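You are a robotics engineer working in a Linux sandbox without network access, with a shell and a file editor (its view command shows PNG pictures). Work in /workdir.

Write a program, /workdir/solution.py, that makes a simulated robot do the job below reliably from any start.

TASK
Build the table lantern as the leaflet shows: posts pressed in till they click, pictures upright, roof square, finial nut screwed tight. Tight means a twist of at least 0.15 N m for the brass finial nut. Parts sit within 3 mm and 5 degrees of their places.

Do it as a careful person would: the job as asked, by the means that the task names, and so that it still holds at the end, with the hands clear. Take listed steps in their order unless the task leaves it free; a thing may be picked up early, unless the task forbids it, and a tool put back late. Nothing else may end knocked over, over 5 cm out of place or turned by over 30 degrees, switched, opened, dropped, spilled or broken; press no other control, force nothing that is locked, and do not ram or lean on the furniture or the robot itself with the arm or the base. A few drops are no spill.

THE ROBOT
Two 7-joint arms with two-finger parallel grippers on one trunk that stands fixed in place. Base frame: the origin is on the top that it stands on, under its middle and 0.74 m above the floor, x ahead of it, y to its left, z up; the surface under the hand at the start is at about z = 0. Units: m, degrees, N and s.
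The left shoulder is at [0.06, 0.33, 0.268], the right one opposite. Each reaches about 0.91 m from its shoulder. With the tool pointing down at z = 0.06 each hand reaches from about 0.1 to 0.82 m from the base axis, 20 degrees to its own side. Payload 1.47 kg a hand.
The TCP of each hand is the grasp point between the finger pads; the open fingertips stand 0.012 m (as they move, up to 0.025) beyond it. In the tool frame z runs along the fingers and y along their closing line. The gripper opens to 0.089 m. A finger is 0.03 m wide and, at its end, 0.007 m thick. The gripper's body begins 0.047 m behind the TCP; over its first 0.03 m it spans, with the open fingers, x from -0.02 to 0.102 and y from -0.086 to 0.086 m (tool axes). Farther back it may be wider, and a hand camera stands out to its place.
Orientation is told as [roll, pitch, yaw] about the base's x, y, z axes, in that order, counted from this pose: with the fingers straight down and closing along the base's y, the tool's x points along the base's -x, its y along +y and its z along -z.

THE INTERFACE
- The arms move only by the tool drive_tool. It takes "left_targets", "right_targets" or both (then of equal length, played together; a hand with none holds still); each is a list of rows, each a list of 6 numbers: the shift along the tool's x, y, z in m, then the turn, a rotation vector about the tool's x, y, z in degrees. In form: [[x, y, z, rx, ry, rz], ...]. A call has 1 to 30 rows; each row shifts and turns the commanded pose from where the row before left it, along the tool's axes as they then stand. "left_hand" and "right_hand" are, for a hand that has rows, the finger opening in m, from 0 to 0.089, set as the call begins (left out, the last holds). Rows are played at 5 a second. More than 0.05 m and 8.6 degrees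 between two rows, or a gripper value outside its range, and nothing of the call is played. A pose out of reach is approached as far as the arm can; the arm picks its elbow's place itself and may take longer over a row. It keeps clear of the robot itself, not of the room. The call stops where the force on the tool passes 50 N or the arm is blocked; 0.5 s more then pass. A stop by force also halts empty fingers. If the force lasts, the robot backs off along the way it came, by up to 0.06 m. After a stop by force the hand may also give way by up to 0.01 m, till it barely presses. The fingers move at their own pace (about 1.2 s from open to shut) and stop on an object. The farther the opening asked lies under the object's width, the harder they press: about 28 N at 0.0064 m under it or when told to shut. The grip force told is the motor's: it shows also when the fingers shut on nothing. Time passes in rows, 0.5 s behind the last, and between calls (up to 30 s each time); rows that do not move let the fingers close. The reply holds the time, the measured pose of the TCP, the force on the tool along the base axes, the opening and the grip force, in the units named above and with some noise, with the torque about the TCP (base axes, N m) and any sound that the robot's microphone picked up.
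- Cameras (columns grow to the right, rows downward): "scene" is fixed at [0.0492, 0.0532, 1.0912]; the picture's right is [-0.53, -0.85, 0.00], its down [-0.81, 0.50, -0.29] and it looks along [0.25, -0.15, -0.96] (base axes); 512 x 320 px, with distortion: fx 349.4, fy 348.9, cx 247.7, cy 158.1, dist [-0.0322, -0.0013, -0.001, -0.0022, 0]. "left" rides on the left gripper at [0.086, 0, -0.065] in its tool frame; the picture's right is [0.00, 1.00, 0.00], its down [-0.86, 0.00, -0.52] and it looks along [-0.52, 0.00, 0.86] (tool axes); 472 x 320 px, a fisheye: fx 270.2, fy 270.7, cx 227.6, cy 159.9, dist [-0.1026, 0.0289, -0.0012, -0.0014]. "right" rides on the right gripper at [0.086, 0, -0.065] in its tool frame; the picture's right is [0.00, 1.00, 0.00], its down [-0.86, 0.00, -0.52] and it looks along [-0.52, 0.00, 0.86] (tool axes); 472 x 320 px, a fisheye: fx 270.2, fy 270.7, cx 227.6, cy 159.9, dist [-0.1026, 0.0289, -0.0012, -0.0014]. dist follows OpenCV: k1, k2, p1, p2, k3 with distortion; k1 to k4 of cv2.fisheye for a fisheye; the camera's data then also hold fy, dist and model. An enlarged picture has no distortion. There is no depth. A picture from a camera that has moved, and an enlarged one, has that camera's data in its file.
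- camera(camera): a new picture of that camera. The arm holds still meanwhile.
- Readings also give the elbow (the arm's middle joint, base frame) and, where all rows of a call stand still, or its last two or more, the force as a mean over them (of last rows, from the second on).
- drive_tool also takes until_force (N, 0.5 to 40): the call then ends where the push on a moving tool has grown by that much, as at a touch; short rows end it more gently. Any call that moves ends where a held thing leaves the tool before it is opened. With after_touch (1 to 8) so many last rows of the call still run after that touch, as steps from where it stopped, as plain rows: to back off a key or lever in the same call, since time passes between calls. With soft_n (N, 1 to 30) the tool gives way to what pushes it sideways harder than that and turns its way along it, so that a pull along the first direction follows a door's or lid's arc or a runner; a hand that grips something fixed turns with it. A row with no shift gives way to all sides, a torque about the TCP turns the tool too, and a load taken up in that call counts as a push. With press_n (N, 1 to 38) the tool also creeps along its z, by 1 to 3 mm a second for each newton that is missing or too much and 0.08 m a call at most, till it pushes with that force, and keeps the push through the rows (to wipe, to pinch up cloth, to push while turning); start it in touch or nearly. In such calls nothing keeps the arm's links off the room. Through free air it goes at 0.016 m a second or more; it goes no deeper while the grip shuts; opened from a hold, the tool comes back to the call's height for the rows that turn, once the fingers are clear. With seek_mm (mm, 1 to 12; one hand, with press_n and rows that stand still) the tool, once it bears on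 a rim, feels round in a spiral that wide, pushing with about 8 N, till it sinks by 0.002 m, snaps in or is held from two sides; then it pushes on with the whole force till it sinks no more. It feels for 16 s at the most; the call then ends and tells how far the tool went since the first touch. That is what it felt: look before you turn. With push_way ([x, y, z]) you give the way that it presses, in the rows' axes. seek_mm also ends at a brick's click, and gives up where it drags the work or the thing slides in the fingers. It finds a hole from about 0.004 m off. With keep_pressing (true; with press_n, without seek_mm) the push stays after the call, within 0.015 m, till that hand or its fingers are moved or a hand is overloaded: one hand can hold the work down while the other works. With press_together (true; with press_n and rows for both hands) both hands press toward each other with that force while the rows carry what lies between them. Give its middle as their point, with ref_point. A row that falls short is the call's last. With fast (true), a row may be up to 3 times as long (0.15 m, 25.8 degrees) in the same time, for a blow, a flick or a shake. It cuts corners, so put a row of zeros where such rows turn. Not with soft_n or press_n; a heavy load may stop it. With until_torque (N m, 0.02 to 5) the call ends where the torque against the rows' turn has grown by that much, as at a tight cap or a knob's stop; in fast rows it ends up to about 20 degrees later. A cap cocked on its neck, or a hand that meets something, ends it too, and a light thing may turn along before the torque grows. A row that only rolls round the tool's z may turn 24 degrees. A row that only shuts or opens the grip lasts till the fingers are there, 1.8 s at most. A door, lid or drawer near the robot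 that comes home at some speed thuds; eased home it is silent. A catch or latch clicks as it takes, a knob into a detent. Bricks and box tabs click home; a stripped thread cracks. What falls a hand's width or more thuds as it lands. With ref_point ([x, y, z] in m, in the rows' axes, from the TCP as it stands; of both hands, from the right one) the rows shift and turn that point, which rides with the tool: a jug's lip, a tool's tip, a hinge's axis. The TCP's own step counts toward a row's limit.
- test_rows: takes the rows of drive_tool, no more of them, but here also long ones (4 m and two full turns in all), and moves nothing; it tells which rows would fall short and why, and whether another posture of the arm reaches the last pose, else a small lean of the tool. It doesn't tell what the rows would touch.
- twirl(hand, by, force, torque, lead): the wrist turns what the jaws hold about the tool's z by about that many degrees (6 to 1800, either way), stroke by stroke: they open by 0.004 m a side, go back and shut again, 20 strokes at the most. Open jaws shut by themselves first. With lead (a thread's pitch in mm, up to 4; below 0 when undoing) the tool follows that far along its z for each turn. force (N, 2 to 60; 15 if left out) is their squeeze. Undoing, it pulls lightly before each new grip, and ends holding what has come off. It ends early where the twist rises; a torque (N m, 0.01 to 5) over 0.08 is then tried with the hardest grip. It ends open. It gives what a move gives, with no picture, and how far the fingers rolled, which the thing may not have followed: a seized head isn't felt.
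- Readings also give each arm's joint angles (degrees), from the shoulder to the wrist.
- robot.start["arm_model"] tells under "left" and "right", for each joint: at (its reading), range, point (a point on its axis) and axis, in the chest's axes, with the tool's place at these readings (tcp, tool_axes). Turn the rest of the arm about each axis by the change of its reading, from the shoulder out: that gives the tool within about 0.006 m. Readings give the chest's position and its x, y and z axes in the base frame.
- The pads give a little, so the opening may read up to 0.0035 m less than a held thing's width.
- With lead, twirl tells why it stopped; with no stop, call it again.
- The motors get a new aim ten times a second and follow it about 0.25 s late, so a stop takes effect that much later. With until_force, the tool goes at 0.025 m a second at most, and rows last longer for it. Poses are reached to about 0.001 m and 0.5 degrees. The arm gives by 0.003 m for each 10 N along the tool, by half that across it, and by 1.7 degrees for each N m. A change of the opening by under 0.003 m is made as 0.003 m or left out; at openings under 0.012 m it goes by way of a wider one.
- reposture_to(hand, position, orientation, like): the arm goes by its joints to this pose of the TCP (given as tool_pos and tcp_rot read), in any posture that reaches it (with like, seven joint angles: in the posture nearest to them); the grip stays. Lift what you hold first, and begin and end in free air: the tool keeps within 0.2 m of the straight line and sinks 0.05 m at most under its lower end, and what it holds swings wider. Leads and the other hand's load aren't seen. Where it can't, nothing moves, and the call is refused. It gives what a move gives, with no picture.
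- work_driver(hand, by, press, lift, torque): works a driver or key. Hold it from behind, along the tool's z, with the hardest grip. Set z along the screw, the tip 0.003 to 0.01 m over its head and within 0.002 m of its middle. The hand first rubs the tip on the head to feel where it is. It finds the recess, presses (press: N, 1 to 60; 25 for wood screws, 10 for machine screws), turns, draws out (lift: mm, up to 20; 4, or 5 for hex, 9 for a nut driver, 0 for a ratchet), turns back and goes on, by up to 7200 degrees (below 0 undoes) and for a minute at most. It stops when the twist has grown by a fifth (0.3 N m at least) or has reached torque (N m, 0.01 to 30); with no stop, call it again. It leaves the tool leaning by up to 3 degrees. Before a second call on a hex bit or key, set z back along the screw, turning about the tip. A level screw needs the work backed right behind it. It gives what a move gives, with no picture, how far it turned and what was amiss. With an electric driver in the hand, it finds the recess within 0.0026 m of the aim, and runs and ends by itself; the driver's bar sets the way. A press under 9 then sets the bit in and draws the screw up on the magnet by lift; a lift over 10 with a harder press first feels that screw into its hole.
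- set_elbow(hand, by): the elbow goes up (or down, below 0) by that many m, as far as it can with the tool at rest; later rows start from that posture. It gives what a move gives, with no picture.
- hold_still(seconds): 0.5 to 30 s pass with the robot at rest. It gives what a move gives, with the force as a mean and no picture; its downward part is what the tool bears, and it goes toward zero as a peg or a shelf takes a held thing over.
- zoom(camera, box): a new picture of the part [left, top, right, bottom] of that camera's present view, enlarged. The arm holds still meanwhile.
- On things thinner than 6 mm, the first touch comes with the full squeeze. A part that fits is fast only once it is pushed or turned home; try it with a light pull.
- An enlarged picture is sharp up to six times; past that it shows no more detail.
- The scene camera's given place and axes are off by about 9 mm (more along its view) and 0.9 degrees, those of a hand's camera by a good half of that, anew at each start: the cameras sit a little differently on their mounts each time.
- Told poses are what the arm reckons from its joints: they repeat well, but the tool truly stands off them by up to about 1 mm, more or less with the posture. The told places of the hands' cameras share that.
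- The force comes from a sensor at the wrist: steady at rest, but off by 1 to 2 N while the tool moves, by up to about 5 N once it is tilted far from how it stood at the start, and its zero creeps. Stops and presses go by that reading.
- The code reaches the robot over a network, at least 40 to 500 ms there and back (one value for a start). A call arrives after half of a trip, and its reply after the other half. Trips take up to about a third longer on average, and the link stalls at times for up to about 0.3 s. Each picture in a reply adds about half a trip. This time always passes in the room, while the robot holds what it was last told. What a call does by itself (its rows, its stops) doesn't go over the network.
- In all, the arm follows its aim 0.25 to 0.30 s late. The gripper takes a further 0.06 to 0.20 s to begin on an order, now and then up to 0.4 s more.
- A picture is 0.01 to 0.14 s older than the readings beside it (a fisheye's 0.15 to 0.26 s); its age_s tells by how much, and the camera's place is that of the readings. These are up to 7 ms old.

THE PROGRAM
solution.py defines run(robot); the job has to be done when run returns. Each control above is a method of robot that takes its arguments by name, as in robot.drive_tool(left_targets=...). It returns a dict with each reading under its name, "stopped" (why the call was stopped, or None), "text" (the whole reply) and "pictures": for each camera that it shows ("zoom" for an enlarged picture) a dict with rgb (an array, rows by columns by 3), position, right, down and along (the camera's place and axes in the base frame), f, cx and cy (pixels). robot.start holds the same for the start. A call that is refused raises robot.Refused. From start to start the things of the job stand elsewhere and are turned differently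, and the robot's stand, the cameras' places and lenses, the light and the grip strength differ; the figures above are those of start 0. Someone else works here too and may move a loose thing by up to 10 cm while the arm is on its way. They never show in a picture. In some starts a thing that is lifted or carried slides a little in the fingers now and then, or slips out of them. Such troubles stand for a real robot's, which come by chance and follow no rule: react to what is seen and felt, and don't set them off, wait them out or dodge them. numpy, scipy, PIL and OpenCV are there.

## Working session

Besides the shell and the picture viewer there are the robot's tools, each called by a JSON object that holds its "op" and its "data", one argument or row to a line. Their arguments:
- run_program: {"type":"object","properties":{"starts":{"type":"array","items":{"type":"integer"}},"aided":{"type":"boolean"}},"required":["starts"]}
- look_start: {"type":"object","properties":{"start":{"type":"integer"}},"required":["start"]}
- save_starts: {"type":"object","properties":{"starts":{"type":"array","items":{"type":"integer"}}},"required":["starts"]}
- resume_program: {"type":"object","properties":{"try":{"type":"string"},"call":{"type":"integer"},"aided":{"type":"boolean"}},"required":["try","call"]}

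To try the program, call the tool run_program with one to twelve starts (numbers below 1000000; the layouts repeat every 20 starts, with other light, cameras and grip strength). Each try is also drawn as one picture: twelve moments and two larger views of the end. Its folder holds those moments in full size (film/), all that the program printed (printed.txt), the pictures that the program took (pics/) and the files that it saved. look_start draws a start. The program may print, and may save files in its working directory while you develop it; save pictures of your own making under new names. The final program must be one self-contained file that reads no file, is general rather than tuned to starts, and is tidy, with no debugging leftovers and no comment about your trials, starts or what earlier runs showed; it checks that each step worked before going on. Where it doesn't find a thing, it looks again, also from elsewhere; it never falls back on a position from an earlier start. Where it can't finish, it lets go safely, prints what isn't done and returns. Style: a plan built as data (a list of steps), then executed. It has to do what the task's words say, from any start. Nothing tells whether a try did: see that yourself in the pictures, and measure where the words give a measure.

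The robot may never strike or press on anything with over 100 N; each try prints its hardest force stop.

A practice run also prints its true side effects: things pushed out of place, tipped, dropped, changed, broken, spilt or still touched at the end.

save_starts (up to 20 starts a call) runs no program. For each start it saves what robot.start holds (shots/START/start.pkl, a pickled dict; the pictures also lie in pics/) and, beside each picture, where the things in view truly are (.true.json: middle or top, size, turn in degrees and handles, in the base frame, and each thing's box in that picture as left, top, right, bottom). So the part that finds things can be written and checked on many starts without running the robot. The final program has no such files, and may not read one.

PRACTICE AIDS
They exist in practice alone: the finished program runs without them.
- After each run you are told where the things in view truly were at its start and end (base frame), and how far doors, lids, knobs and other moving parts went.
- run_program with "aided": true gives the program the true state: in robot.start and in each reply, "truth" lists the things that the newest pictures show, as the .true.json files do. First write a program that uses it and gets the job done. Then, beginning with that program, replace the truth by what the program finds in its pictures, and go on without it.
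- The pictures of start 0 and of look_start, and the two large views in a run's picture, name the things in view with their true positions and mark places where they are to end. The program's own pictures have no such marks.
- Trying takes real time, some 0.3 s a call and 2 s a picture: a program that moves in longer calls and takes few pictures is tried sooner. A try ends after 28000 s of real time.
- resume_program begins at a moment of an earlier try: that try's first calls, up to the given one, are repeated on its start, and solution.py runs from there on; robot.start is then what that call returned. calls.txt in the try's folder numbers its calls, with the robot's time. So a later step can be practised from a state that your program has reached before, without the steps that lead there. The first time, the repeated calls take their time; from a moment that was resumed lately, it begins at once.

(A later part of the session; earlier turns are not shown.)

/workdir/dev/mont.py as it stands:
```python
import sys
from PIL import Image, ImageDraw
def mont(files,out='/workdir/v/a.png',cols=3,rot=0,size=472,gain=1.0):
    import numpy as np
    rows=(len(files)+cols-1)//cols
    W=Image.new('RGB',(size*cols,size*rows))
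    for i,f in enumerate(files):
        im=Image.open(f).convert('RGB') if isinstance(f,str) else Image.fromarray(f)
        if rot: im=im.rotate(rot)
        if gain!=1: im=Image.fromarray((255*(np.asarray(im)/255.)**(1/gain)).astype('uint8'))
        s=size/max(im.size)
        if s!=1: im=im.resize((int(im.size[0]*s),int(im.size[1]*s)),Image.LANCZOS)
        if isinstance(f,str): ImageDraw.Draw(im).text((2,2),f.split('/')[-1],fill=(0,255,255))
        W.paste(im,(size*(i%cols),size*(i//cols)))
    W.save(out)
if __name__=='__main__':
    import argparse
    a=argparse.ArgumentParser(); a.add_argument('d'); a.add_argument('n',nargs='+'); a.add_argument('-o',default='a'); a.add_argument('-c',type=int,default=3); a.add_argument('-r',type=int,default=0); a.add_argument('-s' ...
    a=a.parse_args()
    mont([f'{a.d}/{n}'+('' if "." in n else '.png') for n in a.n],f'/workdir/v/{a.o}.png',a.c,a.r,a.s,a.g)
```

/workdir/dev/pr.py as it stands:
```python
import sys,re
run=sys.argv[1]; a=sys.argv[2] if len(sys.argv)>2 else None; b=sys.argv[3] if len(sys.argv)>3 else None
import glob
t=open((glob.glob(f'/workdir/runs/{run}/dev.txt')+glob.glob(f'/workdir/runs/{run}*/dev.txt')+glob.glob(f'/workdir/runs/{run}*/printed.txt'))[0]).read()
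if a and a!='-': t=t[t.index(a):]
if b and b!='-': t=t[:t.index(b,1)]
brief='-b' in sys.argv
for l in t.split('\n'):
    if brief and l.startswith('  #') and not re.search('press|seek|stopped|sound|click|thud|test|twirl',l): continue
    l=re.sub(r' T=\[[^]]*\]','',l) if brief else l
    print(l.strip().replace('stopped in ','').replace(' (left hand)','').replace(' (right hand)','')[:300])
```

```bash
cd /workdir; cat dev/src/e_*.py
```

```text
# ---------------------------------------------------------------- the job

# width: between the fingers; grip: height of the TCP on the part; gap: opening for the approach;
# period: the turn after which the part is the same; aside: how far it is held aside to see the lantern
Kind = namedtuple("Kind", "name shape width grip gap period aside")
KINDS = {kind.name: kind for kind in [
    Kind("socket", SOCKET, 0.046, 0.0405, 0.070, 15 * DEG, 0),
    Kind("candle", CANDLE, 0.037, 0.060, 0.060, 15 * DEG, 0),
    Kind("post", POST, 0.018, 0.134, 0.040, QUARTER, 0),
    Kind("panel", PANEL, 0.0036, 0.127, 0.024, np.pi, 0),
    Kind("frame", FRAME, 0.006, 0.047, 0.030, QUARTER, 0.05),
    Kind("roof", ROOF, 0.030, 0.054, 0.055, QUARTER, 0.08),
    Kind("nut", NUT, 0.026, 0.028, 0.050, 15 * DEG, 0),
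]}

# seat: the part's place on the base; entry: how far above it the part first meets the lantern;
# loose: how far above it the part may lie before it is fastened
Step = namedtuple("Step", "name kind seat entry loose fasten")

# Where the hands look for things: x, y and the wrist's twist in degrees. The last is for looking again.
STATIONS = {"left": [(0.33, 0.0, 50), (0.27, 0.22, 100), (0.36, -0.05, 215), (0.40, 0.18, 175)],
            "right": [(0.34, -0.18, 50), (0.30, -0.42, 95), (0.38, -0.25, 200), (0.48, -0.50, 150)]}
# Views of the base for calibrating a camera: twist in degrees, distance, pitch in degrees.
CLOSE_VIEWS = [(230, 0.29, 0), (170, 0.29, 20), (110, 0.30, 0), (50, 0.40, 0)]
# Where a part that meets a rim is tried next.
TAPS = np.vstack([(0, 0), ring(1.0 * MM, 0, 5)[[0, 2, 4, 1, 3], :2], ring(2.2 * MM, 0, 9)[:, :2]])
ATTEMPTS = 5


class Job:
    """The two hands, and what is known of the table and of the lantern."""

    def __init__(self, robot):
        self.robot = robot
        self.hands = [Hand(robot, "right"), Hand(robot, "left")]
        self.lots, self.missing = dict(LOTS), set(LOTS)
        self.base = flat()              # pose of the lantern's base
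        self.built = []                 # Items on the base, in its frame
        self.surveys, self.surveyed = 0, False
        self.tried = []                 # tool poses already chosen in this step
        self.needed = 0.55              # the share of a thing's edges that has to show where it is expected

    def lantern(self, levels=(-1, 1)):
        items = [Item(BASE, flat()), *self.built]
        newest = [item for item in items if item.shape is items[-1].shape]
        return Item(Group(items, levels, items[:1] if len(items) < 4 else newest), self.base)

    def loose(self, but=None):
        return [item for name, lot in self.lots.items() if name not in self.missing for item in lot if item is not but]

    def obstacles(self, places, reach, but=None):
        """Points of the things that stand within reach of any of the places, seen from above."""
        points = np.vstack([carry(pose, shape.skin) for shape, pose in [self.lantern(), *self.loose(but)]])
        near = np.any([np.hypot(*(points[:, :2] - place[:2, 3]).T) < reach for place in places], axis=0)
        return np.vstack([points[near], (0, 0, -1)])

    # ------------------------------------------------------------ getting about

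    def floor(self, hand, goal):
        """A height that clears everything on the way to the goal."""
        reach = 0.03 + max(0.05, hand.load.shape.radius if hand.load else 0)
        tallest = self.obstacles([hand.aim, *hand.arc(hand.aim, goal)], reach)[:, 2].max()
        return max(tallest, 0.183, self.lantern().shape.top) + 0.03

    def route(self, hand, goal):
        return hand.route(goal, self.floor(hand, goal))

    def park(self, hand):
        twist = np.clip(hand.polar(hand.aim)[3], 60 * DEG, 200 * DEG)
        goal = hand.from_polar([0.33, hand.side * 50 * DEG, 0.38, twist, 0, 0, 0])
        for _ in range(2):
            if apart(hand.pose, goal) > 0.03 and not hand.follow(self.route(hand, goal)):
                if hand.pose[2, 3] - hand.depth() > self.floor(hand, goal) - 0.02:
                    hand.follow(hand.arc(hand.aim, goal))
        if apart(hand.pose, goal) < 0.03 and hand.wound():
            hand.unwind()

    def make_way(self, hand):
        for other in self.hands:
            if other is not hand:
                self.park(other)

    def travel(self, hand, goal, opening=None):
        self.make_way(hand)
        if not hand.follow(self.route(hand, goal) + [goal] * 2, opening):
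            raise Trouble(f"the {hand.name} hand did not get where it was sent")

    # ------------------------------------------------------------ finding things

    def overview(self, hand):
        """Wide pictures of the hand's side of the table, from other places each time."""
        views = []
        aside = 0.04 * min(self.surveys, 1) * np.array([np.cos(2 * self.surveys), np.sin(2 * self.surveys), 0])
        for x, y, twist in STATIONS[hand.name][:4 if self.surveys else 3]:
            self.make_way(hand)
            goal = hand.eyeing([x, y, 0] + aside, 0.5, twist * DEG, 20 * DEG)
            hand.follow(self.route(hand, goal) + [goal] * 2, OPEN)
            views.append(hand.look())
        return views

    def calibrate(self, hand, wide):
        """Finds how the hand's camera sits, from views of the base from several sides."""
        views = []
        for twist, distance, pitch in CLOSE_VIEWS:
            goal = hand.eyeing(carry(self.base, (0, 0, 0.03)), distance, twist * DEG, pitch * DEG)
            self.make_way(hand)
            hand.follow(self.route(hand, goal) + [goal] * 2)
            views.append(hand.look(carry(self.base, BASE.points), 0.02))
        spans = {X: 0.02, Y: 0.02, Z: 0.012, YAW: 5 * DEG}
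        fits = [fit([view], Item(BASE, self.base), spans, (), (0, 0, 0.03)) for view in views + wide]
        good = [(view, found.pose) for view, found in zip(views + wide, fits) if found.score > 0.5 and found.count > 100]
        if sum(view in views for view, _ in good) < 3:
            raise Lost("the base is not where it was")
        mount, base, borne = calibrate(*zip(*good))
        if borne < 0.75:
            raise Lost("the views of the base do not agree")
        hand.mount, hand.calibrated, self.base = mount, True, base
        for view in wide:
            view.set_mount(mount)

    def survey(self):
        """Finds the lantern and all that still lies on the table."""
        wide = {hand: self.overview(hand) for hand in self.hands if not hand.load}
        self.surveys += 1
        views = sum(wide.values(), [])
        survey = Survey(views)
        merit, (lantern,) = survey.find([self.lantern()], [])
        if merit < 0.9:
            raise Lost("the lantern's base was not found")
        self.base = lantern.pose
        for hand in reversed(wide):
            if not hand.calibrated:
                self.calibrate(hand, wide[hand])
                survey = Survey(views)
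        taken = [self.lantern()]
        for name, lot in self.lots.items():
            merit, items = survey.find(lot, taken) if lot else (0, lot)
            if merit > 1.0:
                self.lots[name] = items
                self.missing.discard(name)
            taken += [] if name in self.missing else self.lots[name]
        self.surveyed = True

    # ------------------------------------------------------------ taking a part

    def awkwardness(self, hand, tool, opening, obstacles):
        """The cost of a tool pose: nearness to things, turn of the wrist, and having been tried."""
        twist = hand.polar(tool)[3]
        if not 25 * DEG < twist < 335 * DEG:
            return np.inf
        room = room_for(tool, opening, obstacles)
        repeats = sum(apart(tool, old) < 0.02 and abs(yaw_of(inverse(old) @ tool)) < 40 * DEG for old in self.tried)
        return ((abs(twist - hand.polar(hand.aim)[3]) + abs(twist - 150 * DEG)) * MM + 0.006 * repeats
                + max(0, 0.012 - room) * (1 if room else 3) + hand.strain(tool))

    def grasps(self, step, item):
        """The ways to take the item for the step, as cost, hand and tool pose."""
        kind, seat = step.kind, self.base @ step.seat
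        obstacles = self.obstacles([item.pose], 0.15, item)
        height = max(0.213, self.lantern().shape.top + 0.03)
        stops = [flat(*item.pose[:2, 3], height), flat(*seat[:2, 3], height), seat]
        for hand in self.hands:
            cost = (max(hand.strain(raised(stop, kind.grip) @ DOWN) for stop in stops) + 0.01 * apart(hand.pose, seat)
                    + 0.05 * max(np.hypot(*(stop[:2, 3] - hand.shoulder)) for stop in stops))
            for yaw in np.arange(0, 359 * DEG, kind.period):
                for lean in np.array([0, 15, 25] if kind.shape is FRAME else [0]) * DEG:
                    tool = item.pose @ flat(z=kind.grip + 0.015 * lean, yaw=yaw) @ pose_of(turn=(0, -lean, 0)) @ DOWN
                    yield cost + 0.025 * lean + self.awkwardness(hand, tool, kind.gap, obstacles), hand, tool

    def choose(self, step):
        """The part to take next, with the hand and the tool pose for it."""
        items = [item for item in self.loose() if item.shape is step.kind.shape]
        if not items:
            raise Lost(f"the {step.kind.name} was not found")
        options = [(*grasp, item) for item in items for grasp in self.grasps(step, item) if np.isfinite(grasp[0])]
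        for _, hand, tool, item in sorted(options, key=lambda option: option[0])[:16]:
            self.make_way(hand)
            if hand.wound():
                self.park(hand)
            if hand.opening > step.kind.gap + 4 * MM:
                hand.grip(step.kind.gap)
            if hand.reaches(self.route(hand, tool)):
                self.tried.append(tool)
                return item, hand, tool
        raise Lost(f"no {step.kind.name} is within reach")

    def measure(self, hand, kind, item, above):
        """Fits a part from close above. A panel shows only its edge from there, so it is also seen from aside."""
        spans, views = {X: 0.012, Y: 0.012}, []
        spans.update({} if kind.shape in ROUND else {YAW: 6 * DEG})
        if kind.shape is PANEL:
            spans[ROLL] = 3 * DEG
            sides = [above @ pose_of((0, y, 0)) for y in (-0.045, 0.045)]
            self.travel(hand, min(sides, key=lambda side: abs(hand.polar(side)[0] - 0.35)), kind.gap)
            views.append(hand.look(carry(item.pose, kind.shape.points), 0.015))
            hand.move(above, rest=2)
        else:
            self.travel(hand, above, kind.gap)
        views.append(hand.look(carry(item.pose, kind.shape.points), 0.015))
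        found = fit(views, item, spans, [self.lantern(), *self.loose(item)], (0, 0, min(kind.shape.top, kind.grip + 0.02)))
        if found.score < self.needed:
            raise Lost(f"the {kind.name} is not where it was")
        return found

    def take(self, step):
        kind = step.kind
        item, hand, tool = self.choose(step)
        grasp = inverse(item.pose) @ tool
        clear = kind.shape.top - kind.grip + 0.035
        found = self.measure(hand, kind, item, raised(tool, clear + 0.04))
        tool = found.pose @ grasp
        hand.move(raised(tool, clear))
        if not hand.move(tool, until_force=6):
            raise Lost(f"the fingers met something on the way to the {kind.name}")
        hand.grip(0)
        if not hand.holds(kind.width):
            hand.grip(kind.gap)
            raise Lost(f"the fingers did not close on the {kind.name}")
        x, _, z = carry(inverse(hand.pose) @ found.pose, grasp[:3, 3])
        hand.load, hand.origin = Item(kind.shape, pose_of((x, 0, z)) @ inverse(grasp)), hand.pose
        self.lots = {name: [other for other in lot if other is not item] for name, lot in self.lots.items()}
        hand.move(raised(hand.aim, 0.03), 0.008)
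        return hand

    # ------------------------------------------------------------ putting it in

    def choose_seat(self, hand, step):
        """Of the part's equal turns on its seat, the one that suits the hand best."""
        obstacles = self.obstacles([self.base @ step.seat], 0.15)

        def tool_at(seat):
            return raised(self.base @ seat @ inverse(hand.load.pose), -0.016)

        seats = [step.seat @ flat(yaw=yaw) for yaw in np.arange(0, 359 * DEG, step.kind.period)]
        seat = min(seats, key=lambda seat: self.awkwardness(hand, tool_at(seat), step.kind.gap, obstacles))
        self.tried.append(tool_at(seat))
        return seat

    def check_load(self, hand, kind):
        """Measures how the part sits in the fingers."""
        if not hand.holds(kind.width):
            raise Trouble(f"the {kind.name} slipped out of the fingers")
        view = hand.look(carry(hand.held().pose, kind.shape.points), 0.012)
        if kind.shape is PANEL:
            view.in_front = []
        grasp = inverse(hand.load.pose)
        yaw = yaw_of(grasp @ DOWN)
        body = Group([Item(kind.shape, flat(yaw=-yaw))])
        spans = {X: 0.4 * MM if kind.shape in (PANEL, NUT) else 2 * MM, Y: 1.5 * MM, Z: 0.015}
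        spans.update({PITCH: 2 * DEG} if kind.shape in (POST, PANEL) else {})
        spans.update({YAW: 3 * DEG} if kind.shape in (FRAME, ROOF) else {})
        found = fit([view], Item(body, hand.held().pose @ flat(z=-0.008, yaw=yaw)), spans, (), (0, 0, kind.grip))
        seen = inverse(hand.pose) @ found.pose @ flat(yaw=-yaw)
        if found.score > 0.4:
            seen[1, 3] = (seen[1, 3] + hand.load.pose[1, 3]) / 2
            if PITCH in spans and lean_of(grasp @ seen) < 2 * DEG:
                seen[:3, :3] = hand.load.pose[:3, :3]
            hand.load = Item(kind.shape, seen)

    def check_lantern(self, hand, level):
        """Measures where the lantern stands, by its edges at about the given height."""
        lantern = self.lantern((min(level, 0.185) - 0.02, level + 0.02))
        view = hand.look(carry(self.base, block(0.068, 0.068, min(level, 0.185), level)), 0.005)
        found = fit([view], lantern, {X: 6 * MM, Y: 6 * MM, YAW: 2 * DEG}, [*self.loose(), hand.held()], (0, 0, level))
        if found.score < self.needed:
            raise Lost("the lantern is not where it was")
        self.base = found.pose

    def put(self, hand, step):
        """Brings the held part to its seat. Returns the seat, turned as the part lies on it."""
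        seat = self.choose_seat(hand, step)
        pointing = self.base @ seat @ inverse(hand.load.pose) @ DOWN
        lookout = raised(upright(pointing), step.entry + 0.035 + 0.07 * lean_of(pointing))
        self.travel(hand, lookout @ flat(x=step.kind.aside) @ DOWN)
        self.check_load(hand, step.kind)
        self.check_lantern(hand, step.seat[2, 3] + step.entry)
        if step.kind.aside:
            hand.move(raised(self.base @ seat @ inverse(hand.load.pose), step.entry + 0.03))
        if not self.insert(hand, self.base @ seat, step.entry, step.loose):
            raise Trouble(f"the {step.name} does not go in")
        return seat

    @staticmethod
    def insert(hand, target, entry, loose):
        """Lowers the held part on its target, feeling round for the way in where it meets a rim."""
        goal = target @ inverse(hand.load.pose)
        hand.move(raised(goal, entry + 6 * MM), 0.01)
        for tap, shift in enumerate(TAPS):
            if tap:
                hand.follow([raised(hand.aim, 3 * MM), shifted(goal, (*shift, hand.aim[2, 3] - goal[2, 3] + 3 * MM))])
            for force in (4, 9):
                met_nothing = hand.sink(hand.gap(target) + 0.02, force, 0.005 if entry > 0.05 else 0.004)
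                if met_nothing or hand.opening < 1.5 * MM:
                    return False
                if hand.gap(target) < loose:
                    return hand.gap(target) > -8 * MM
                if tap and hand.gap(target) > entry - 1 * MM:
                    break
        return False

    def let_go(self, hand, step, seat):
        """Opens the hand, and checks that the part stays on its seat."""
        shape = step.kind.shape
        hand.grip(step.kind.gap)
        hand.load = None
        hand.move(raised(hand.aim, shape.top - step.kind.grip + 0.08), 0.025, rest=2)
        item = Item(shape, self.base @ seat)
        view = hand.look(carry(item.pose, shape.points), 0.01)
        spans = {X: 4 * MM, Y: 4 * MM, **({} if shape in ROUND else {YAW: 5 * DEG})}
        found = fit([view], item, spans, [self.lantern()], (0, 0, shape.top))
        self.built.append(Item(shape, seat))
        if found.score < 0.45:
            print(f"The {step.name} does not show on its seat.")

    # ------------------------------------------------------------ steps and their troubles

    def carry_out(self, step):
        self.tried = []
        for attempt in range(1, ATTEMPTS + 1):
            self.needed = 0.55 if attempt == 1 else 0.42
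            try:
                if not self.surveyed:
                    self.survey()
                hand = next((hand for hand in self.hands if hand.load), None) or self.take(step)
                seat = self.put(hand, step)
                step.fasten(hand, self.base @ seat)
                self.let_go(hand, step, seat)
                return
            except Trouble as trouble:
                print(f"{step.name}: {trouble}")
                if attempt == ATTEMPTS:
                    raise
                self.recover(step, trouble)

    def recover(self, step, trouble):
        self.surveyed &= not isinstance(trouble, Lost)
        for hand in self.hands:
            if hand.load:
                hand.rest(1.5)
            if hand.load and not hand.holds(step.kind.width):
                self.lots[step.name] = [Item(hand.load.shape, flat(*hand.pose[:2, 3]))]
                self.missing.add(step.name)
                hand.load, self.surveyed = None, False
            if not hand.load or hand.wound():
                self.park(hand)

    def finish(self):
        """Puts back whatever is still held, and takes the hands away."""
        for hand in self.hands:
            if hand.load:
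                self.make_way(hand)
                hand.follow(self.route(hand, raised(hand.origin, 0.05)))
                self.insert(hand, hand.origin @ hand.load.pose, 0.035, 0.012)
                hand.grip(hand.opening + 0.02)
                hand.load = None
        for hand in self.hands:
            self.park(hand)


def settle(hand, seat):
    """Presses a part that lies loose down on its seat."""
    hand.sink(0.012, 9, 0.002)


def click(hand, seat):
    """Presses a post in, harder each time, till it is heard to click."""
    for force in (19, 25, 33):
        if hand.clicked:
            return
        hand.sink(0.04, force, 0.002)
    if not hand.clicked:
        raise Trouble("the post does not click")


def screw(hand, seat):
    """Turns the nut down its thread till it is tight."""
    for _ in range(6):
        if hand.twirl(1800, 0.25) and hand.gap(seat) < 3 * MM:
            return
    hand.grip(0)
    raise Trouble("the nut does not get tight")


PLAN = [
    Step("socket", KINDS["socket"], flat(z=0.014), 0.016, 0.004, settle),
    Step("candle", KINDS["candle"], flat(z=0.018), 0.030, 0.004, settle),
    *[Step(f"post {k + 1}", KINDS["post"], flat(0.05 * i, 0.05 * j, 0.016), 0.014, 0.005, click)
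      for k, (i, j) in enumerate(CORNERS)],
    *[Step(f"panel {k + 1}", KINDS["panel"], flat(yaw=k * QUARTER) @ flat(0, 0.05, 0.030), 0.153, 0.004, settle)
      for k in range(4)],
    Step("top frame", KINDS["frame"], flat(z=0.170), 0.013, 0.004, settle),
    Step("roof", KINDS["roof"], flat(z=0.186), 0.056, 0.004, settle),
    Step("finial nut", KINDS["nut"], flat(z=0.230), 0.012, 0.009, screw),
]


def run(robot):
    job, steps = Job(robot), list(PLAN)
    try:
        for hand in job.hands[::-1]:
            job.park(hand)
        while steps:
            job.carry_out(steps[0])
            steps.pop(0)
        print("The lantern is built.")
    except (Trouble, robot.Refused) as trouble:
        print(f"Stopped, as {trouble}. Not done: {', '.join(step.name for step in steps)}.")
    job.finish()
```

```bash
cd /workdir; cat dev/src/z_dev.py; cat dev/t19.py; cat dev/fallen.py; cat dev/build.py; cat dev/ed.py
```

```text
# ================================================================ DEV ONLY
import pickle as _pk, os as _os, time as _time
_fit, _n = fit, [0]
def overlay(view, item, others=(), col=(0, 255, 0), im=None):
    if im is None: im = cv2.resize((255 * (view.rgb / 255.) ** 0.7).astype('uint8'), None, fx=1.5, fy=1.5, interpolation=cv2.INTER_CUBIC)
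    e = view.visible_edges(item, others)
    for u in view.project(carry(item.pose, e[:, :3])):
        cv2.circle(im, tuple(int(round((c * 1.5 + .25) * 16)) for c in u), 18, col, -1, cv2.LINE_AA, 4)
    return im
def shape_name(s):
    if isinstance(s, Group): return '+'.join(dict.fromkeys(shape_name(i.shape)[:4] for i in s.items))
    return next((k for k, v in globals().items() if v is s), '?')
def show(p): return f"[{p[0,3]*1e3:.1f} {p[1,3]*1e3:.1f} {p[2,3]*1e3:.1f} | {np.round(turn_of(flat(yaw=-yaw_of(p))@p)[:2]/DEG,1)} yaw {yaw_of(p)/DEG:.1f}]"
SAVE_FITS = True
def fit(views, item, spans, others=(), pivot=(0, 0, 0)):
    r = _fit(views, item, spans, others, pivot)
    if SAVE_FITS and getattr(views[0], 'tag', None) is not None:
        tag = views[0].tag; _n[0] += 1
        d = inverse(item.pose) @ r.pose; piv = np.array(pivot, float)
        print(f"    fit {tag} {shape_name(item.shape)} {show(r.pose)} d={np.round((carry(d,piv)-piv)*1e3,1)} {np.round(turn_of(d)/DEG,1)} score {r.score:.2f} n {r.count}")
        _os.makedirs('fits', exist_ok=True)
        name = f'fits/{tag}.jpg'
        if _os.path.exists(name): name = f'fits/{tag}_{_n[0]}.jpg'
        cv2.imwrite(name, overlay(views[0], Item(item.shape, r.pose), others)[..., ::-1])
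    return r
_look = Hand.look
def _look2(self, *a, **k):
    v = _look(self, *a, **k); v.tag = self.robot.n; return v
Hand.look = _look2
class Spy:
    def __init__(s, robot):
        s._r = robot; s.start = robot.start; s.Refused = robot.Refused; s.n = 0; s.truth = {}
        s.f = open('log.pkl', 'wb'); _pk.dump(('start', {}, robot.start), s.f)
    def __getattr__(s, name):
        def call(**k):
            try: r = getattr(s._r, name)(**k)
            except s.Refused as e:
                _pk.dump((name, k, ('refused', str(e))), s.f); s.f.flush(); print('   REFUSED', name, e); raise
            s.n += 1; _pk.dump((name, k, r), s.f); s.f.flush()
            if 'truth' in r: s.last_truth = r['truth']
            if name == 'test_rows' and 'every row' not in r['text']: print(f'  #{s.n} test:', r['text'][:260])
            if name not in ('zoom', 'camera', 'test_rows'):
                h = k.get('hand') or ('left' if 'left_targets' in k else 'right' if 'right_targets' in k else getattr(s, 'h', 'left')); s.h = h
                opts = ' '.join(f'{a}={round(b,4) if isinstance(b,float) else b}' for a, b in k.items() if not a.endswith('targets') and a != 'hand')
                extra = ' / '.join(l for l in r['text'].split('\n') if not l.startswith(('left_', 'right_', 'chest', 'clock', 'left joints', 'right joints', 'head pan')))
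                extra = extra.replace("the force on the tool changed by as much as was asked", "FORCE").replace("; the commanded pose now lies on the row's line, as far along as the tool got", "")
                print(f"  #{s.n} {r['clock']:.0f}s {name[:5]} {h[0]}{len(k.get(h+'_targets',[]))} {opts} p={np.round(np.array(r[h+'_tool_pos'])*1e3,1).tolist()} r={r[h+'_tcp_rot']} F={r[h+'_force']} T={r[h+'_torque']} o={r[h+'_opening']*1e3:.1f} g={r[h+'_gripper_force']} J={[round(j) for j in r[h+'_joint angles']]} {extra}".replace(', ', ','))
            return r
        return call
def _dump(items): return [(shape_name(s), p) for s, p in items]
def _undump(items): return [Item(globals()[s], p) for s, p in items]
def save_job(job, name, **more):
    _os.makedirs('states', exist_ok=True)
    _pk.dump(dict(n=job.robot.n, base=job.base, lots={k: _dump(v) for k, v in job.lots.items()}, missing=job.missing, surveys=job.surveys, surveyed=job.surveyed, built=_dump(job.built), more=more,
                  hands=[dict(mount=h.mount, cal=h.calibrated, aim=h.aim, trust=h.readings, camera=h.camera, origin=h.origin, load=h.load and _dump([h.load])) for h in job.hands]), open(f'states/{name}.pkl', 'wb'))
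    print(f'=== state {name} at call {job.robot.n}')
def load_job(robot, run_dir, name):
    st = _pk.load(open(f'/workdir/runs/{run_dir}/states/{name}.pkl', 'rb')); now = robot.start
    first = glob.glob(f'/workdir/runs/*_start{run_dir.split("start")[1]}/log.pkl')
    robot.start = next(r for r in (_pk.load(open(f, 'rb'))[2] for f in sorted(first)) if r['clock'] == 0)
    job = Job(robot); job.base, job.lots, job.built = st['base'], {k: _undump(v) for k, v in st['lots'].items()}, _undump(st['built']); robot.n = st['n']
    job.missing, job.surveys, job.surveyed = st['missing'], st['surveys'], st['surveyed']
    for h, d in zip(job.hands, st['hands']):
        h.read(now); h.mount, h.calibrated, h.aim, h.readings, h.camera, h.origin, h.load = d['mount'], d['cal'], d['aim'], d['trust'], d['camera'], d['origin'], d['load'] and _undump(d['load'])[0]
    return job
import glob
def _wrap(cls, name, before=None, after=None, static=False):
    old = getattr(cls, name)
    def new(*a, **k):
        if before: before(*a, **k)
        r = old(*a, **k)
        if after: after(r, *a, **k)
        return r
    setattr(cls, name, staticmethod(new) if static else new)
_target = [None]
def _step(job, step):
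    save_job(job, f's{[s.name for s in PLAN].index(step.name)}'); print('STEP', step.name)
_wrap(Job, 'carry_out', _step)
_wrap(Job, 'recover', lambda job, step, t: save_job(job, f'r{job.robot.n}'))
_wrap(Job, 'insert', lambda h, t, *a: _target.__setitem__(0, t), static=True)
_wrap(Hand, 'sink', None, lambda r, h, *a: h.load and print('    touch', show(inverse(_target[0]) @ h.held().pose)))
_wrap(Job, 'calibrate', None, lambda r, job, h, w: print('CAL', h.name, np.round(h.mount[:3] * 1e3, 2), np.round(h.mount[3:] / DEG, 2), show(job.base)))
_wrap(Job, 'choose', None, lambda r, job, step: print('    chose', r[1].name, show(r[2] @ DOWN), 'polar', np.round(r[1].polar(r[2])[[0, 3]] / [1, DEG], 2), 'room', round(1e3 * room_for(r[2], step.kind.gap, job.obstacles([r[2]], .15, r[0])), 1)))
def _quiet(*a):
    global SAVE_FITS; SAVE_FITS = False
def _found(r, S, lot, taken):
    global SAVE_FITS; SAVE_FITS = True
    print('    find', shape_name(lot[-1].shape), len(lot), f'{r[0]:.2f}', show(r[1][0].pose), f'moved {apart(r[1][0].pose, lot[0].pose)*1e3:.0f}')
_wrap(Survey, 'find', _quiet, _found)
_old_load = [None]
_wrap(Job, 'check_load', lambda job, h, k: _old_load.__setitem__(0, h.load.pose), lambda r, job, h, k: print('    in hand moved', np.round((h.load.pose - _old_load[0])[:3, 3] * 1e3, 1), np.round(turn_of(h.load.pose @ inverse(_old_load[0])) / DEG, 1)))
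_run = run
def run(robot):
    t = _time.process_time()
    import contextlib
    with open('dev.txt', 'w', buffering=1) as f, contextlib.redirect_stdout(f):
        try: _run(Spy(robot))
        finally:
            print('cpu', round(_time.process_time() - t))
    for l in open('dev.txt'):
        if not l.startswith((' ', 'CAL', 'STEP', '===')): print(l[:200].rstrip())

import sys; args=sys.argv[1:]; sys.argv=sys.argv[:1]
exec(open('/workdir/dev/fallen.py').read()); import time
def attitudes(shape, tilts, period, slack):
    for tilt in np.array(tilts) * DEG:
        spins = [0] if shape in ROUND or tilt == QUARTER else np.arange(0, period, slack / shape.radius)
        for way in np.arange(0, 2 * np.pi, slack / max(shape.radius, shape.top / 2) / max(np.sin(tilt), 1e-3)):
            for spin in spins:
                yield flat(yaw=way) @ pose_of(turn=(0, tilt, 0)) @ flat(z=-shape.top / 2, yaw=spin - way * (len(spins) > 1))
def merit(f): return (f.score - 0.35) * f.count
def locate(views, shape, tilts, period, place, others):
    slack = 0.004 + 0.1 * shape.radius
    others = [o for o in others if apart(o.pose, place) < o.shape.radius + 0.15]
    spans = {X: 0.016, Y: 0.016, Z: 0.016}
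    guesses = [grid_search(views, Item(shape, place @ turn), spans, others, place, finest=slack / 2) for turn in attitudes(shape, tilts, period, slack)]
    turn = slack / max(shape.radius, shape.top / 2)
    spans = {X: 3*MM, Y: 3*MM, Z: 3*MM, ROLL: turn, PITCH: turn, **({} if shape in ROUND else {YAW: 0.6 * slack / shape.radius})}
    fits = [fit(views, Item(shape, pose), spans, others, pose @ flat(z=shape.top / 2)) for pose, _, _ in sorted(guesses, key=lambda g: -g[1])[:10]]
    return sorted(fits, key=lambda f: -merit(f)), len(guesses)
MOST=dict(socket=(0,25,90,180),candle=(0,90),nut=(0,90,124),post=(0,90),panel=(0,12,24),frame=(0,12,24),roof=(0,12,24,38)); ims=[]
rng=np.random.default_rng(0)
for run,L,st,mounts in dataset():
    known=[Item(BASE,st['base'])]+[Item(globals()[s],p) for lot in st['lots'].values() for s,p in lot]
    for name,(h,tags,t) in st['more']['close'].items():
        if name not in args: continue
        k=KINDS[name]; views=[view_of(L,n,h,mounts[h])[0] for n in tags]; t0=time.time()
        fits,n=locate(views,k.shape,MOST[name],k.period,flat(*(np.array(t['centre'])+rng.uniform(-.008,.008,3))),known)
        r=fits[0]; c=carry(r.pose,(0,0,k.shape.top/2))
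        print(run,name,t['tilt'],f"| {lean_of(r.pose)/DEG:.0f} err {np.round((c-t['centre'])*1e3,1)} s {r.score:.2f} n {r.count}",' '.join(f"{merit(f):.0f}@{np.arccos(np.clip(f.pose[:3,2]@r.pose[:3,2],-1,1))/DEG:.0f}" for f in fits[:6]),n,f'{time.time()-t0:.1f}s')
        if t['tilt']>3: ims+=[cv2.resize(overlay(v,Item(k.shape,r.pose),known,k=1),(330,330),interpolation=cv2.INTER_AREA) for v in views[:2]]
while len(ims)%4: ims.append(ims[0]*0)
cv2.imwrite('/workdir/v/a.png',np.vstack([np.hstack(ims[i:i+4]) for i in range(0,len(ims),4)])[...,::-1])
exec(open('/workdir/dev/off.py').read())
def dataset(pat='021_*'):
    for d in sorted(glob.glob('/workdir/runs/'+pat),key=lambda f:int(f.split('start')[1])):
        run=d.split('/')[-1]; L=log(run); st=pickle.load(open(d+'/states/end.pkl','rb')); mounts=dict(zip(('right','left'),(h['mount'] for h in st['hands'])))
        yield run,L,st,mounts
if __name__=='__main__' and len(sys.argv)>1 and sys.argv[1]=='show':
    ims=[]
    for run,L,st,mounts in dataset():
        for name,(h,tags,t) in st['more']['close'].items():
            if name in sys.argv[2:] and t['tilt']>3:
                print(run,name,t['centre'],t['tilt'],t['yaw'],[L[n][2]['pictures']['zoom']['rgb'].shape for n in tags][0])
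                ims+=[cv2.resize(L[n][2]['pictures']['zoom']['rgb'],(230,230),interpolation=cv2.INTER_AREA) for n in tags]
    while len(ims)%6: ims.append(ims[0]*0)
    cv2.imwrite('/workdir/v/a.png',np.vstack([np.hstack(ims[i:i+6]) for i in range(0,len(ims),6)])[...,::-1])
import sys,glob
parts=sorted(glob.glob('/workdir/dev/src/[a-y]_*.py'))
src=''.join(open(p).read() for p in parts)
extra=[a for a in sys.argv[1:] if a.endswith('.py')]
for e in extra: src+='\n'+open(e).read()
if 'final' not in sys.argv: src+=open('/workdir/dev/src/z_dev.py').read()
compile(src,'solution.py','exec')
open('/workdir/solution.py','w').write(src)
print('built',len(src.split('\n')),'lines')
def edit(p):
    global s,path
    path='/workdir/'+p; s=open(path).read()
def rep(a,b,n=1):
    global s
    assert s.count(a)==n,(a,s.count(a))
    s=s.replace(a,b)
def between(a,b,new):
    global s
    i=s.index(a); j=s.index(b,i); s=s[:i]+new+s[j:]
def save(): open(path,'w').write(s)
```

```bash
cd /workdir; cat /tmp/o2.txt; cat dev/off.py; ls runs | tail -30; ls runs/020_start2
```

```text
"""offline helpers: load the current source and logs"""
import glob,pickle,sys,json,os
sys.path.insert(0,'/workdir/dev')
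exec(''.join(open(p).read() for p in sorted(glob.glob('/workdir/dev/src/[a-y]_*.py'))))
from mont import mont
def overlay(view, item, others=(), col=(0, 255, 0), im=None, k=1.5):
    if im is None: im = cv2.resize((255 * (view.rgb / 255.) ** 0.7).astype('uint8'), None, fx=k, fy=k, interpolation=cv2.INTER_CUBIC)
    e = view.visible_edges(item, others)
    for u in view.project(carry(item.pose, e[:, :3])):
        cv2.circle(im, tuple(int(round((c * k + (k-1)/2) * 16)) for c in u), 18, col, -1, cv2.LINE_AA, 4)
    return im
def show(p): return f"[{p[0,3]*1e3:.1f} {p[1,3]*1e3:.1f} {p[2,3]*1e3:.1f} | {np.round(turn_of(flat(yaw=-yaw_of(p))@p)[:2]/DEG,2)} yaw {yaw_of(p)/DEG:.2f}]"
def log(run):
    f=open(f'/workdir/runs/{run}/log.pkl','rb'); out=[]
    while True:
        try: r=pickle.load(f)
        except EOFError: return out
        if not isinstance(r[2],tuple): out.append(r)
class Fake:
    def __init__(s,start): s.start=start
def view_of(L,n,name,mount):
    h=Hand(Fake(L[0][2]),name); h.mount=np.array(mount)
    k=n-1
    while name+'_tool_pos' not in L[k][2] or L[k][0] in('zoom','camera'): k-=1
    h.read(L[k][2]); p=list(L[n][2]['pictures'].values())[0]
    return View(p,h.pose@h.camera,h.mount,[Item(finger_shape(h.opening),h.pose)]),h
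015_start6
015_start7
015_start8
015_start9
016_start0
016_start17
016_start18
016_start19
017_start8
018_start19
019_start1
019_start14
019_start17
019_start19
019_start5
019_start8
020_start0
020_start17
020_start2
020_start3
020_start4
020_start6
020_start7
020_start8
021_start0
021_start1
021_start14
021_start19
021_start4
021_start6
calls.txt
dev.txt
film
film.png
fits
log.pkl
pics
printed.txt
solution.py
states
```

View /workdir/start0/pics/000_scene.png

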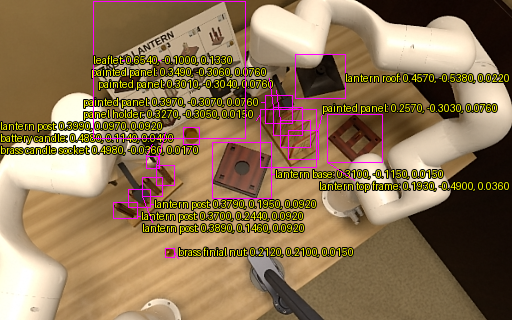

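```bash
cd /workdir; cat dev/lay.py | head -30; python3 dev/lay.py 2>/dev/null | head -50; python3 dev/pr.py 020_start2 - - -b | cut -c1-330 | tail -42 | head -30
```

```text
import json,glob,numpy as np
def things(s):
    out={}
    for f in glob.glob(f'/workdir/shots/{s}/pics/*.true.json'):
        for t in json.load(open(f))['things']: out[(t['name'],tuple(t['centre']))]=t
    return list(out.values())
if __name__=='__main__':
  for s in range(20):
    T=things(s); L=np.array([.06,.33]); R=np.array([.06,-.33])
    def d(n,S): 
        v=[np.hypot(*(np.array(t['centre'][:2])-S)) for t in T if t['name']==n]
        return f"{min(v):.2f}-{max(v):.2f}" if len(v)>1 else f"{v[0]:.2f}" if v else '  - '
    b=[t for t in T if t['name']=='lantern base']
    print(s,'base',b[0]['centre'][:2] if b else None,'L',d('lantern base',L),'R',d('lantern base',R),'| post L',d('lantern post',L),'R',d('lantern post',R),'| pan R',d('painted panel',R),'| fr',d('lantern top frame',R),'roof',d('lantern roof',R),'| so',d('brass candle socket',L),d('brass candle socket',R),'ca',d('battery candle',L),d('battery candle',R),'nut',d('brass finial nut',L),d('brass finial nut',R))
0 base [0.31, -0.115] L 0.51 R 0.33 | post L 0.32-0.41 R 0.55-0.65 | pan R 0.20-0.34 | fr 0.21 roof 0.45 | so 0.57 0.53 ca 0.48 0.62 nut 0.19 0.56
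1 base [0.414, -0.15] L 0.60 R 0.40 | post L 0.37-0.42 R 0.49-0.62 | pan R 0.18-0.32 | fr 0.36 roof 0.52 | so 0.58 0.21 ca 0.54 0.57 nut 0.42 0.26
2 base [0.343, -0.06] L 0.48 R 0.39 | post L 0.37-0.48 R 0.63-0.69 | pan R 0.18-0.31 | fr 0.22 roof 0.52 | so 0.16 0.51 ca 0.65 0.41 nut 0.37 0.80
3 base [0.284, -0.016] L 0.41 R 0.39 | post L 0.44-0.46 R 0.61-0.74 | pan R 0.21-0.33 | fr 0.26 roof 0.55 | so 0.34 0.62 ca 0.24 0.71 nut 0.21 0.46
4 base [0.221, -0.143] L 0.50 R 0.25 | post L 0.30-0.41 R 0.53-0.62 | pan R 0.22-0.36 | fr 0.30 roof 0.57 | so 0.48 0.48 ca 0.21 0.50 nut 0.56 0.51
5 base [0.257, -0.114] L 0.49 R 0.29 | post L 0.28-0.43 R 0.47-0.53 | pan R 0.30-0.44 | fr 0.18 roof 0.43 | so 0.53 0.51 ca 0.29 0.70 nut 0.41 0.67
6 base [0.271, -0.053] L 0.44 R 0.35 | post L 0.38-0.44 R 0.56-0.68 | pan R 0.15-0.28 | fr 0.29 roof 0.50 | so 0.46 0.74 ca 0.34 0.48 nut 0.26 0.59
7 base [0.19, -0.06] L 0.41 R 0.30 | post L 0.31-0.36 R 0.50-0.64 | pan R 0.15-0.28 | fr 0.23 roof 0.40 | so 0.12 0.57 ca 0.25 0.55 nut 0.50 0.49
8 base [0.324, -0.195] L 0.59 R 0.30 | post L 0.38-0.44 R 0.42-0.56 | pan R 0.20-0.34 | fr 0.15 roof 0.46 | so 0.39 0.28 ca 0.35 0.36 nut 0.45 0.23
9 base [0.256, -0.13] L 0.50 R 0.28 | post L 0.41-0.50 R 0.51-0.61 | pan R 0.23-0.37 | fr 0.23 roof 0.55 | so 0.35 0.67 ca 0.57 0.41 nut 0.33 0.42
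10 base [0.301, -0.116] L 0.51 R 0.32 | post L 0.44-0.53 R 0.46-0.56 | pan R 0.16-0.29 | fr 0.22 roof 0.46 | so 0.68 0.42 ca 0.60 0.44 nut 0.38 0.42
11 base [0.386, -0.054] L 0.50 R 0.43 | post L 0.35-0.42 R 0.57-0.68 | pan R 0.26-0.36 | fr 0.17 roof 0.60 | so 0.27 0.57 ca 0.29 0.47 nut 0.21 0.49
12 base [0.273, -0.189] L 0.56 R 0.26 | post L 0.46-0.56 R 0.47-0.57 | pan R 0.21-0.33 | fr 0.24 roof 0.44 | so 0.35 0.32 ca 0.32 0.54 nut 0.42 0.36
13 base [0.226, -0.057] L 0.42 R 0.32 | post L 0.36-0.43 R 0.48-0.61 | pan R 0.17-0.31 | fr 0.23 roof 0.51 | so 0.24 0.67 ca 0.54 0.45 nut 0.30 0.43
14 base [0.452, -0.005] L 0.52 R 0.51 | post L 0.27-0.33 R 0.53-0.67 | pan R 0.28-0.38 | fr 0.16 roof 0.53 | so 0.43 0.36 ca 0.44 0.67 nut 0.24 0.74
15 base [0.256, -0.096] L 0.47 R 0.31 | post L 0.38-0.40 R 0.49-0.64 | pan R 0.16-0.30 | fr 0.22 roof 0.48 | so 0.31 0.42 ca 0.66 0.41 nut 0.18 0.56
16 base [0.333, -0.142] L 0.55 R 0.33 | post L 0.29-0.41 R 0.55-0.63 | pan R 0.28-0.42 | fr 0.28 roof 0.50 | so 0.56 0.50 ca 0.48 0.71 nut 0.52 0.56
17 base [0.242, -0.244] L 0.60 R 0.20 | post L 0.47-0.57 R 0.49-0.57 | pan R 0.23-0.36 | fr 0.17 roof 0.48 | so 0.47 0.34 ca 0.38 0.40 nut 0.61 0.38
18 base [0.321, -0.126] L 0.53 R 0.33 | post L 0.33-0.43 R 0.54-0.64 | pan R 0.22-0.36 | fr 0.23 roof 0.52 | so 0.47 0.72 ca 0.36 0.37 nut 0.31 0.49
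19 base [0.361, -0.116] L 0.54 R 0.37 | post L 0.38-0.44 R 0.54-0.67 | pan R 0.14-0.28 | fr 0.25 roof 0.46 | so 0.39 0.30 ca 0.29 0.54 nut 0.36 0.50
#147 test: right hand would fall short: row 8, 9, 10 (row 8: the arm would meet the other arm; short by 0.055 m and 4.0 degrees; another posture of the arm reaches the last pose)
#148 test: right hand would fall short: row 8, 9, 10 (row 8: the arm would meet the other arm; short by 0.059 m and 9.0 degrees; another posture of the arm reaches the last pose)
#149 test: right hand would fall short: row 8, 9, 10 (row 8: the arm would meet the other arm; short by 0.054 m and 3.0 degrees; another posture of the arm reaches the last pose)
#150 test: right hand would fall short: row 8, 9, 10 (row 8: the arm would meet the other arm; short by 0.058 m and 9.0 degrees; another posture of the arm reaches the last pose)
#151 test: right hand would fall short: row 8, 9, 10 (row 8: the arm would meet the other arm; short by 0.055 m and 3.0 degrees; another posture of the arm reaches the last pose)
#152 test: right hand would fall short: row 8, 9, 10 (row 8: the arm would meet the other arm; short by 0.056 m and 10.0 degrees; another posture of the arm reaches the last pose)
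#153 test: right hand would fall short: row 8, 9, 10 (row 8: the arm would meet the other arm; short by 0.055 m and 2.0 degrees; another posture of the arm reaches the last pose)
#154 test: right hand would fall short: row 8, 9, 10 (row 8: the arm would meet the other arm; short by 0.056 m and 11.0 degrees; another posture of the arm reaches the last pose)
#155 test: right hand would fall short: row 8, 9, 10 (row 8: the arm would meet the other arm; short by 0.055 m and 1.0 degrees; another posture of the arm reaches the last pose)
#156 test: right hand would fall short: row 7, 8 (row 7: the arm would meet the other arm; short by 0.109 m and 19.0 degrees; another posture of the arm reaches the last pose)
#157 test: right hand would fall short: row 8, 9, 10 (row 8: the arm would meet the other arm; short by 0.055 m and 1.0 degrees; another posture of the arm reaches the last pose)
socket: no socket is within reach
=== state r157 at call 157
find BASE 1 1.80 [342.9 -60.4 0.0 | [0. 0.] yaw -175.6] moved 0
find LEAFLET 1 1.66 [656.0 -46.0 0.0 | [0. 0.] yaw 0.2] moved 8
find PANEL 5 1.44 [296.3 -258.4 0.0 | [0. 0.] yaw -96.3] moved 1
find POST 5 1.28 [459.3 192.8 0.0 | [0. 0.] yaw -61.1] moved 0
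find FRAME 1 1.68 [249.0 -446.2 0.0 | [0. 0.] yaw -20.3] moved 2
find ROOF 1 1.70 [565.3 -432.7 0.0 | [0. 0.] yaw -35.7] moved 0
find CANDLE 1 1.74 [442.6 -192.2 0.0 | [0. 0.] yaw 0.0] moved 1
find SOCKET 1 1.40 [126.5 177.4 0.0 | [0. 0.] yaw 0.0] moved 2
find NUT 1 1.38 [425.9 378.0 0.0 | [0. 0.] yaw 0.0] moved 2
#178 test: right hand would fall short: row 8, 9, 10 (row 8: the arm would meet the other arm; short by 0.058 m and 7.0 degrees; no clear posture reaches the last pose from here; it does with the tool turned by [4.0, 14.0, 0.0] degrees about the base axes)
#179 test: right hand would fall short: row 8, 9, 10 (row 8: the arm would meet the other arm; short by 0.044 m and 5.0 degrees; no clear posture reaches the last pose from here; it does with the tool turned by [7.0, 13.0, 0.0] degrees about the base axes)
#180 test: right hand would fall short: row 8, 9, 10 (row 8: the arm would meet the other arm; short by 0.059 m and 8.0 degrees; no clear posture reaches the last pose from here; it does with the tool turned by [0.0, 15.0, 0.0] degrees about the base axes)
#181 test: right hand would fall short: row 8, 9, 10 (row 8: the arm would meet the other arm; short by 0.025 m and 2.0 degrees; no clear posture reaches the last pose from here; it does with the tool turned by [0.0, 15.0, 0.0] degrees about the base axes)
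#182 test: right hand would fall short: row 8, 9, 10 (row 8: the arm would meet the other arm; short by 0.064 m and 9.0 degrees; no clear posture reaches the last pose from here; it does with the tool turned by [-4.0, 14.0, 0.0] degrees about the base axes)
#183 test: right hand would fall short: row 8, 9, 10 (row 8: the arm would meet the other arm; short by 0.006 m and 0.0 degrees; no clear posture reaches the last pose from here; it does with the tool turned by [4.0, 14.0, 0.0] degrees about the base axes)
#184 test: right hand would fall short: row 8, 9, 10 (row 8: the arm would meet the other arm; short by 0.062 m and 10.0 degrees; no clear posture reaches the last pose from here; it does with the tool turned by [4.0, 14.0, 0.0] degrees about the base axes)
#185 test: right hand would fall short: row 8, 9, 10 (row 8: the arm would meet the other arm; short by 0.012 m and 1.0 degrees; no clear posture reaches the last pose from here; it does with the tool turned by [7.0, 13.0, 0.0] degrees about the base axes)
```

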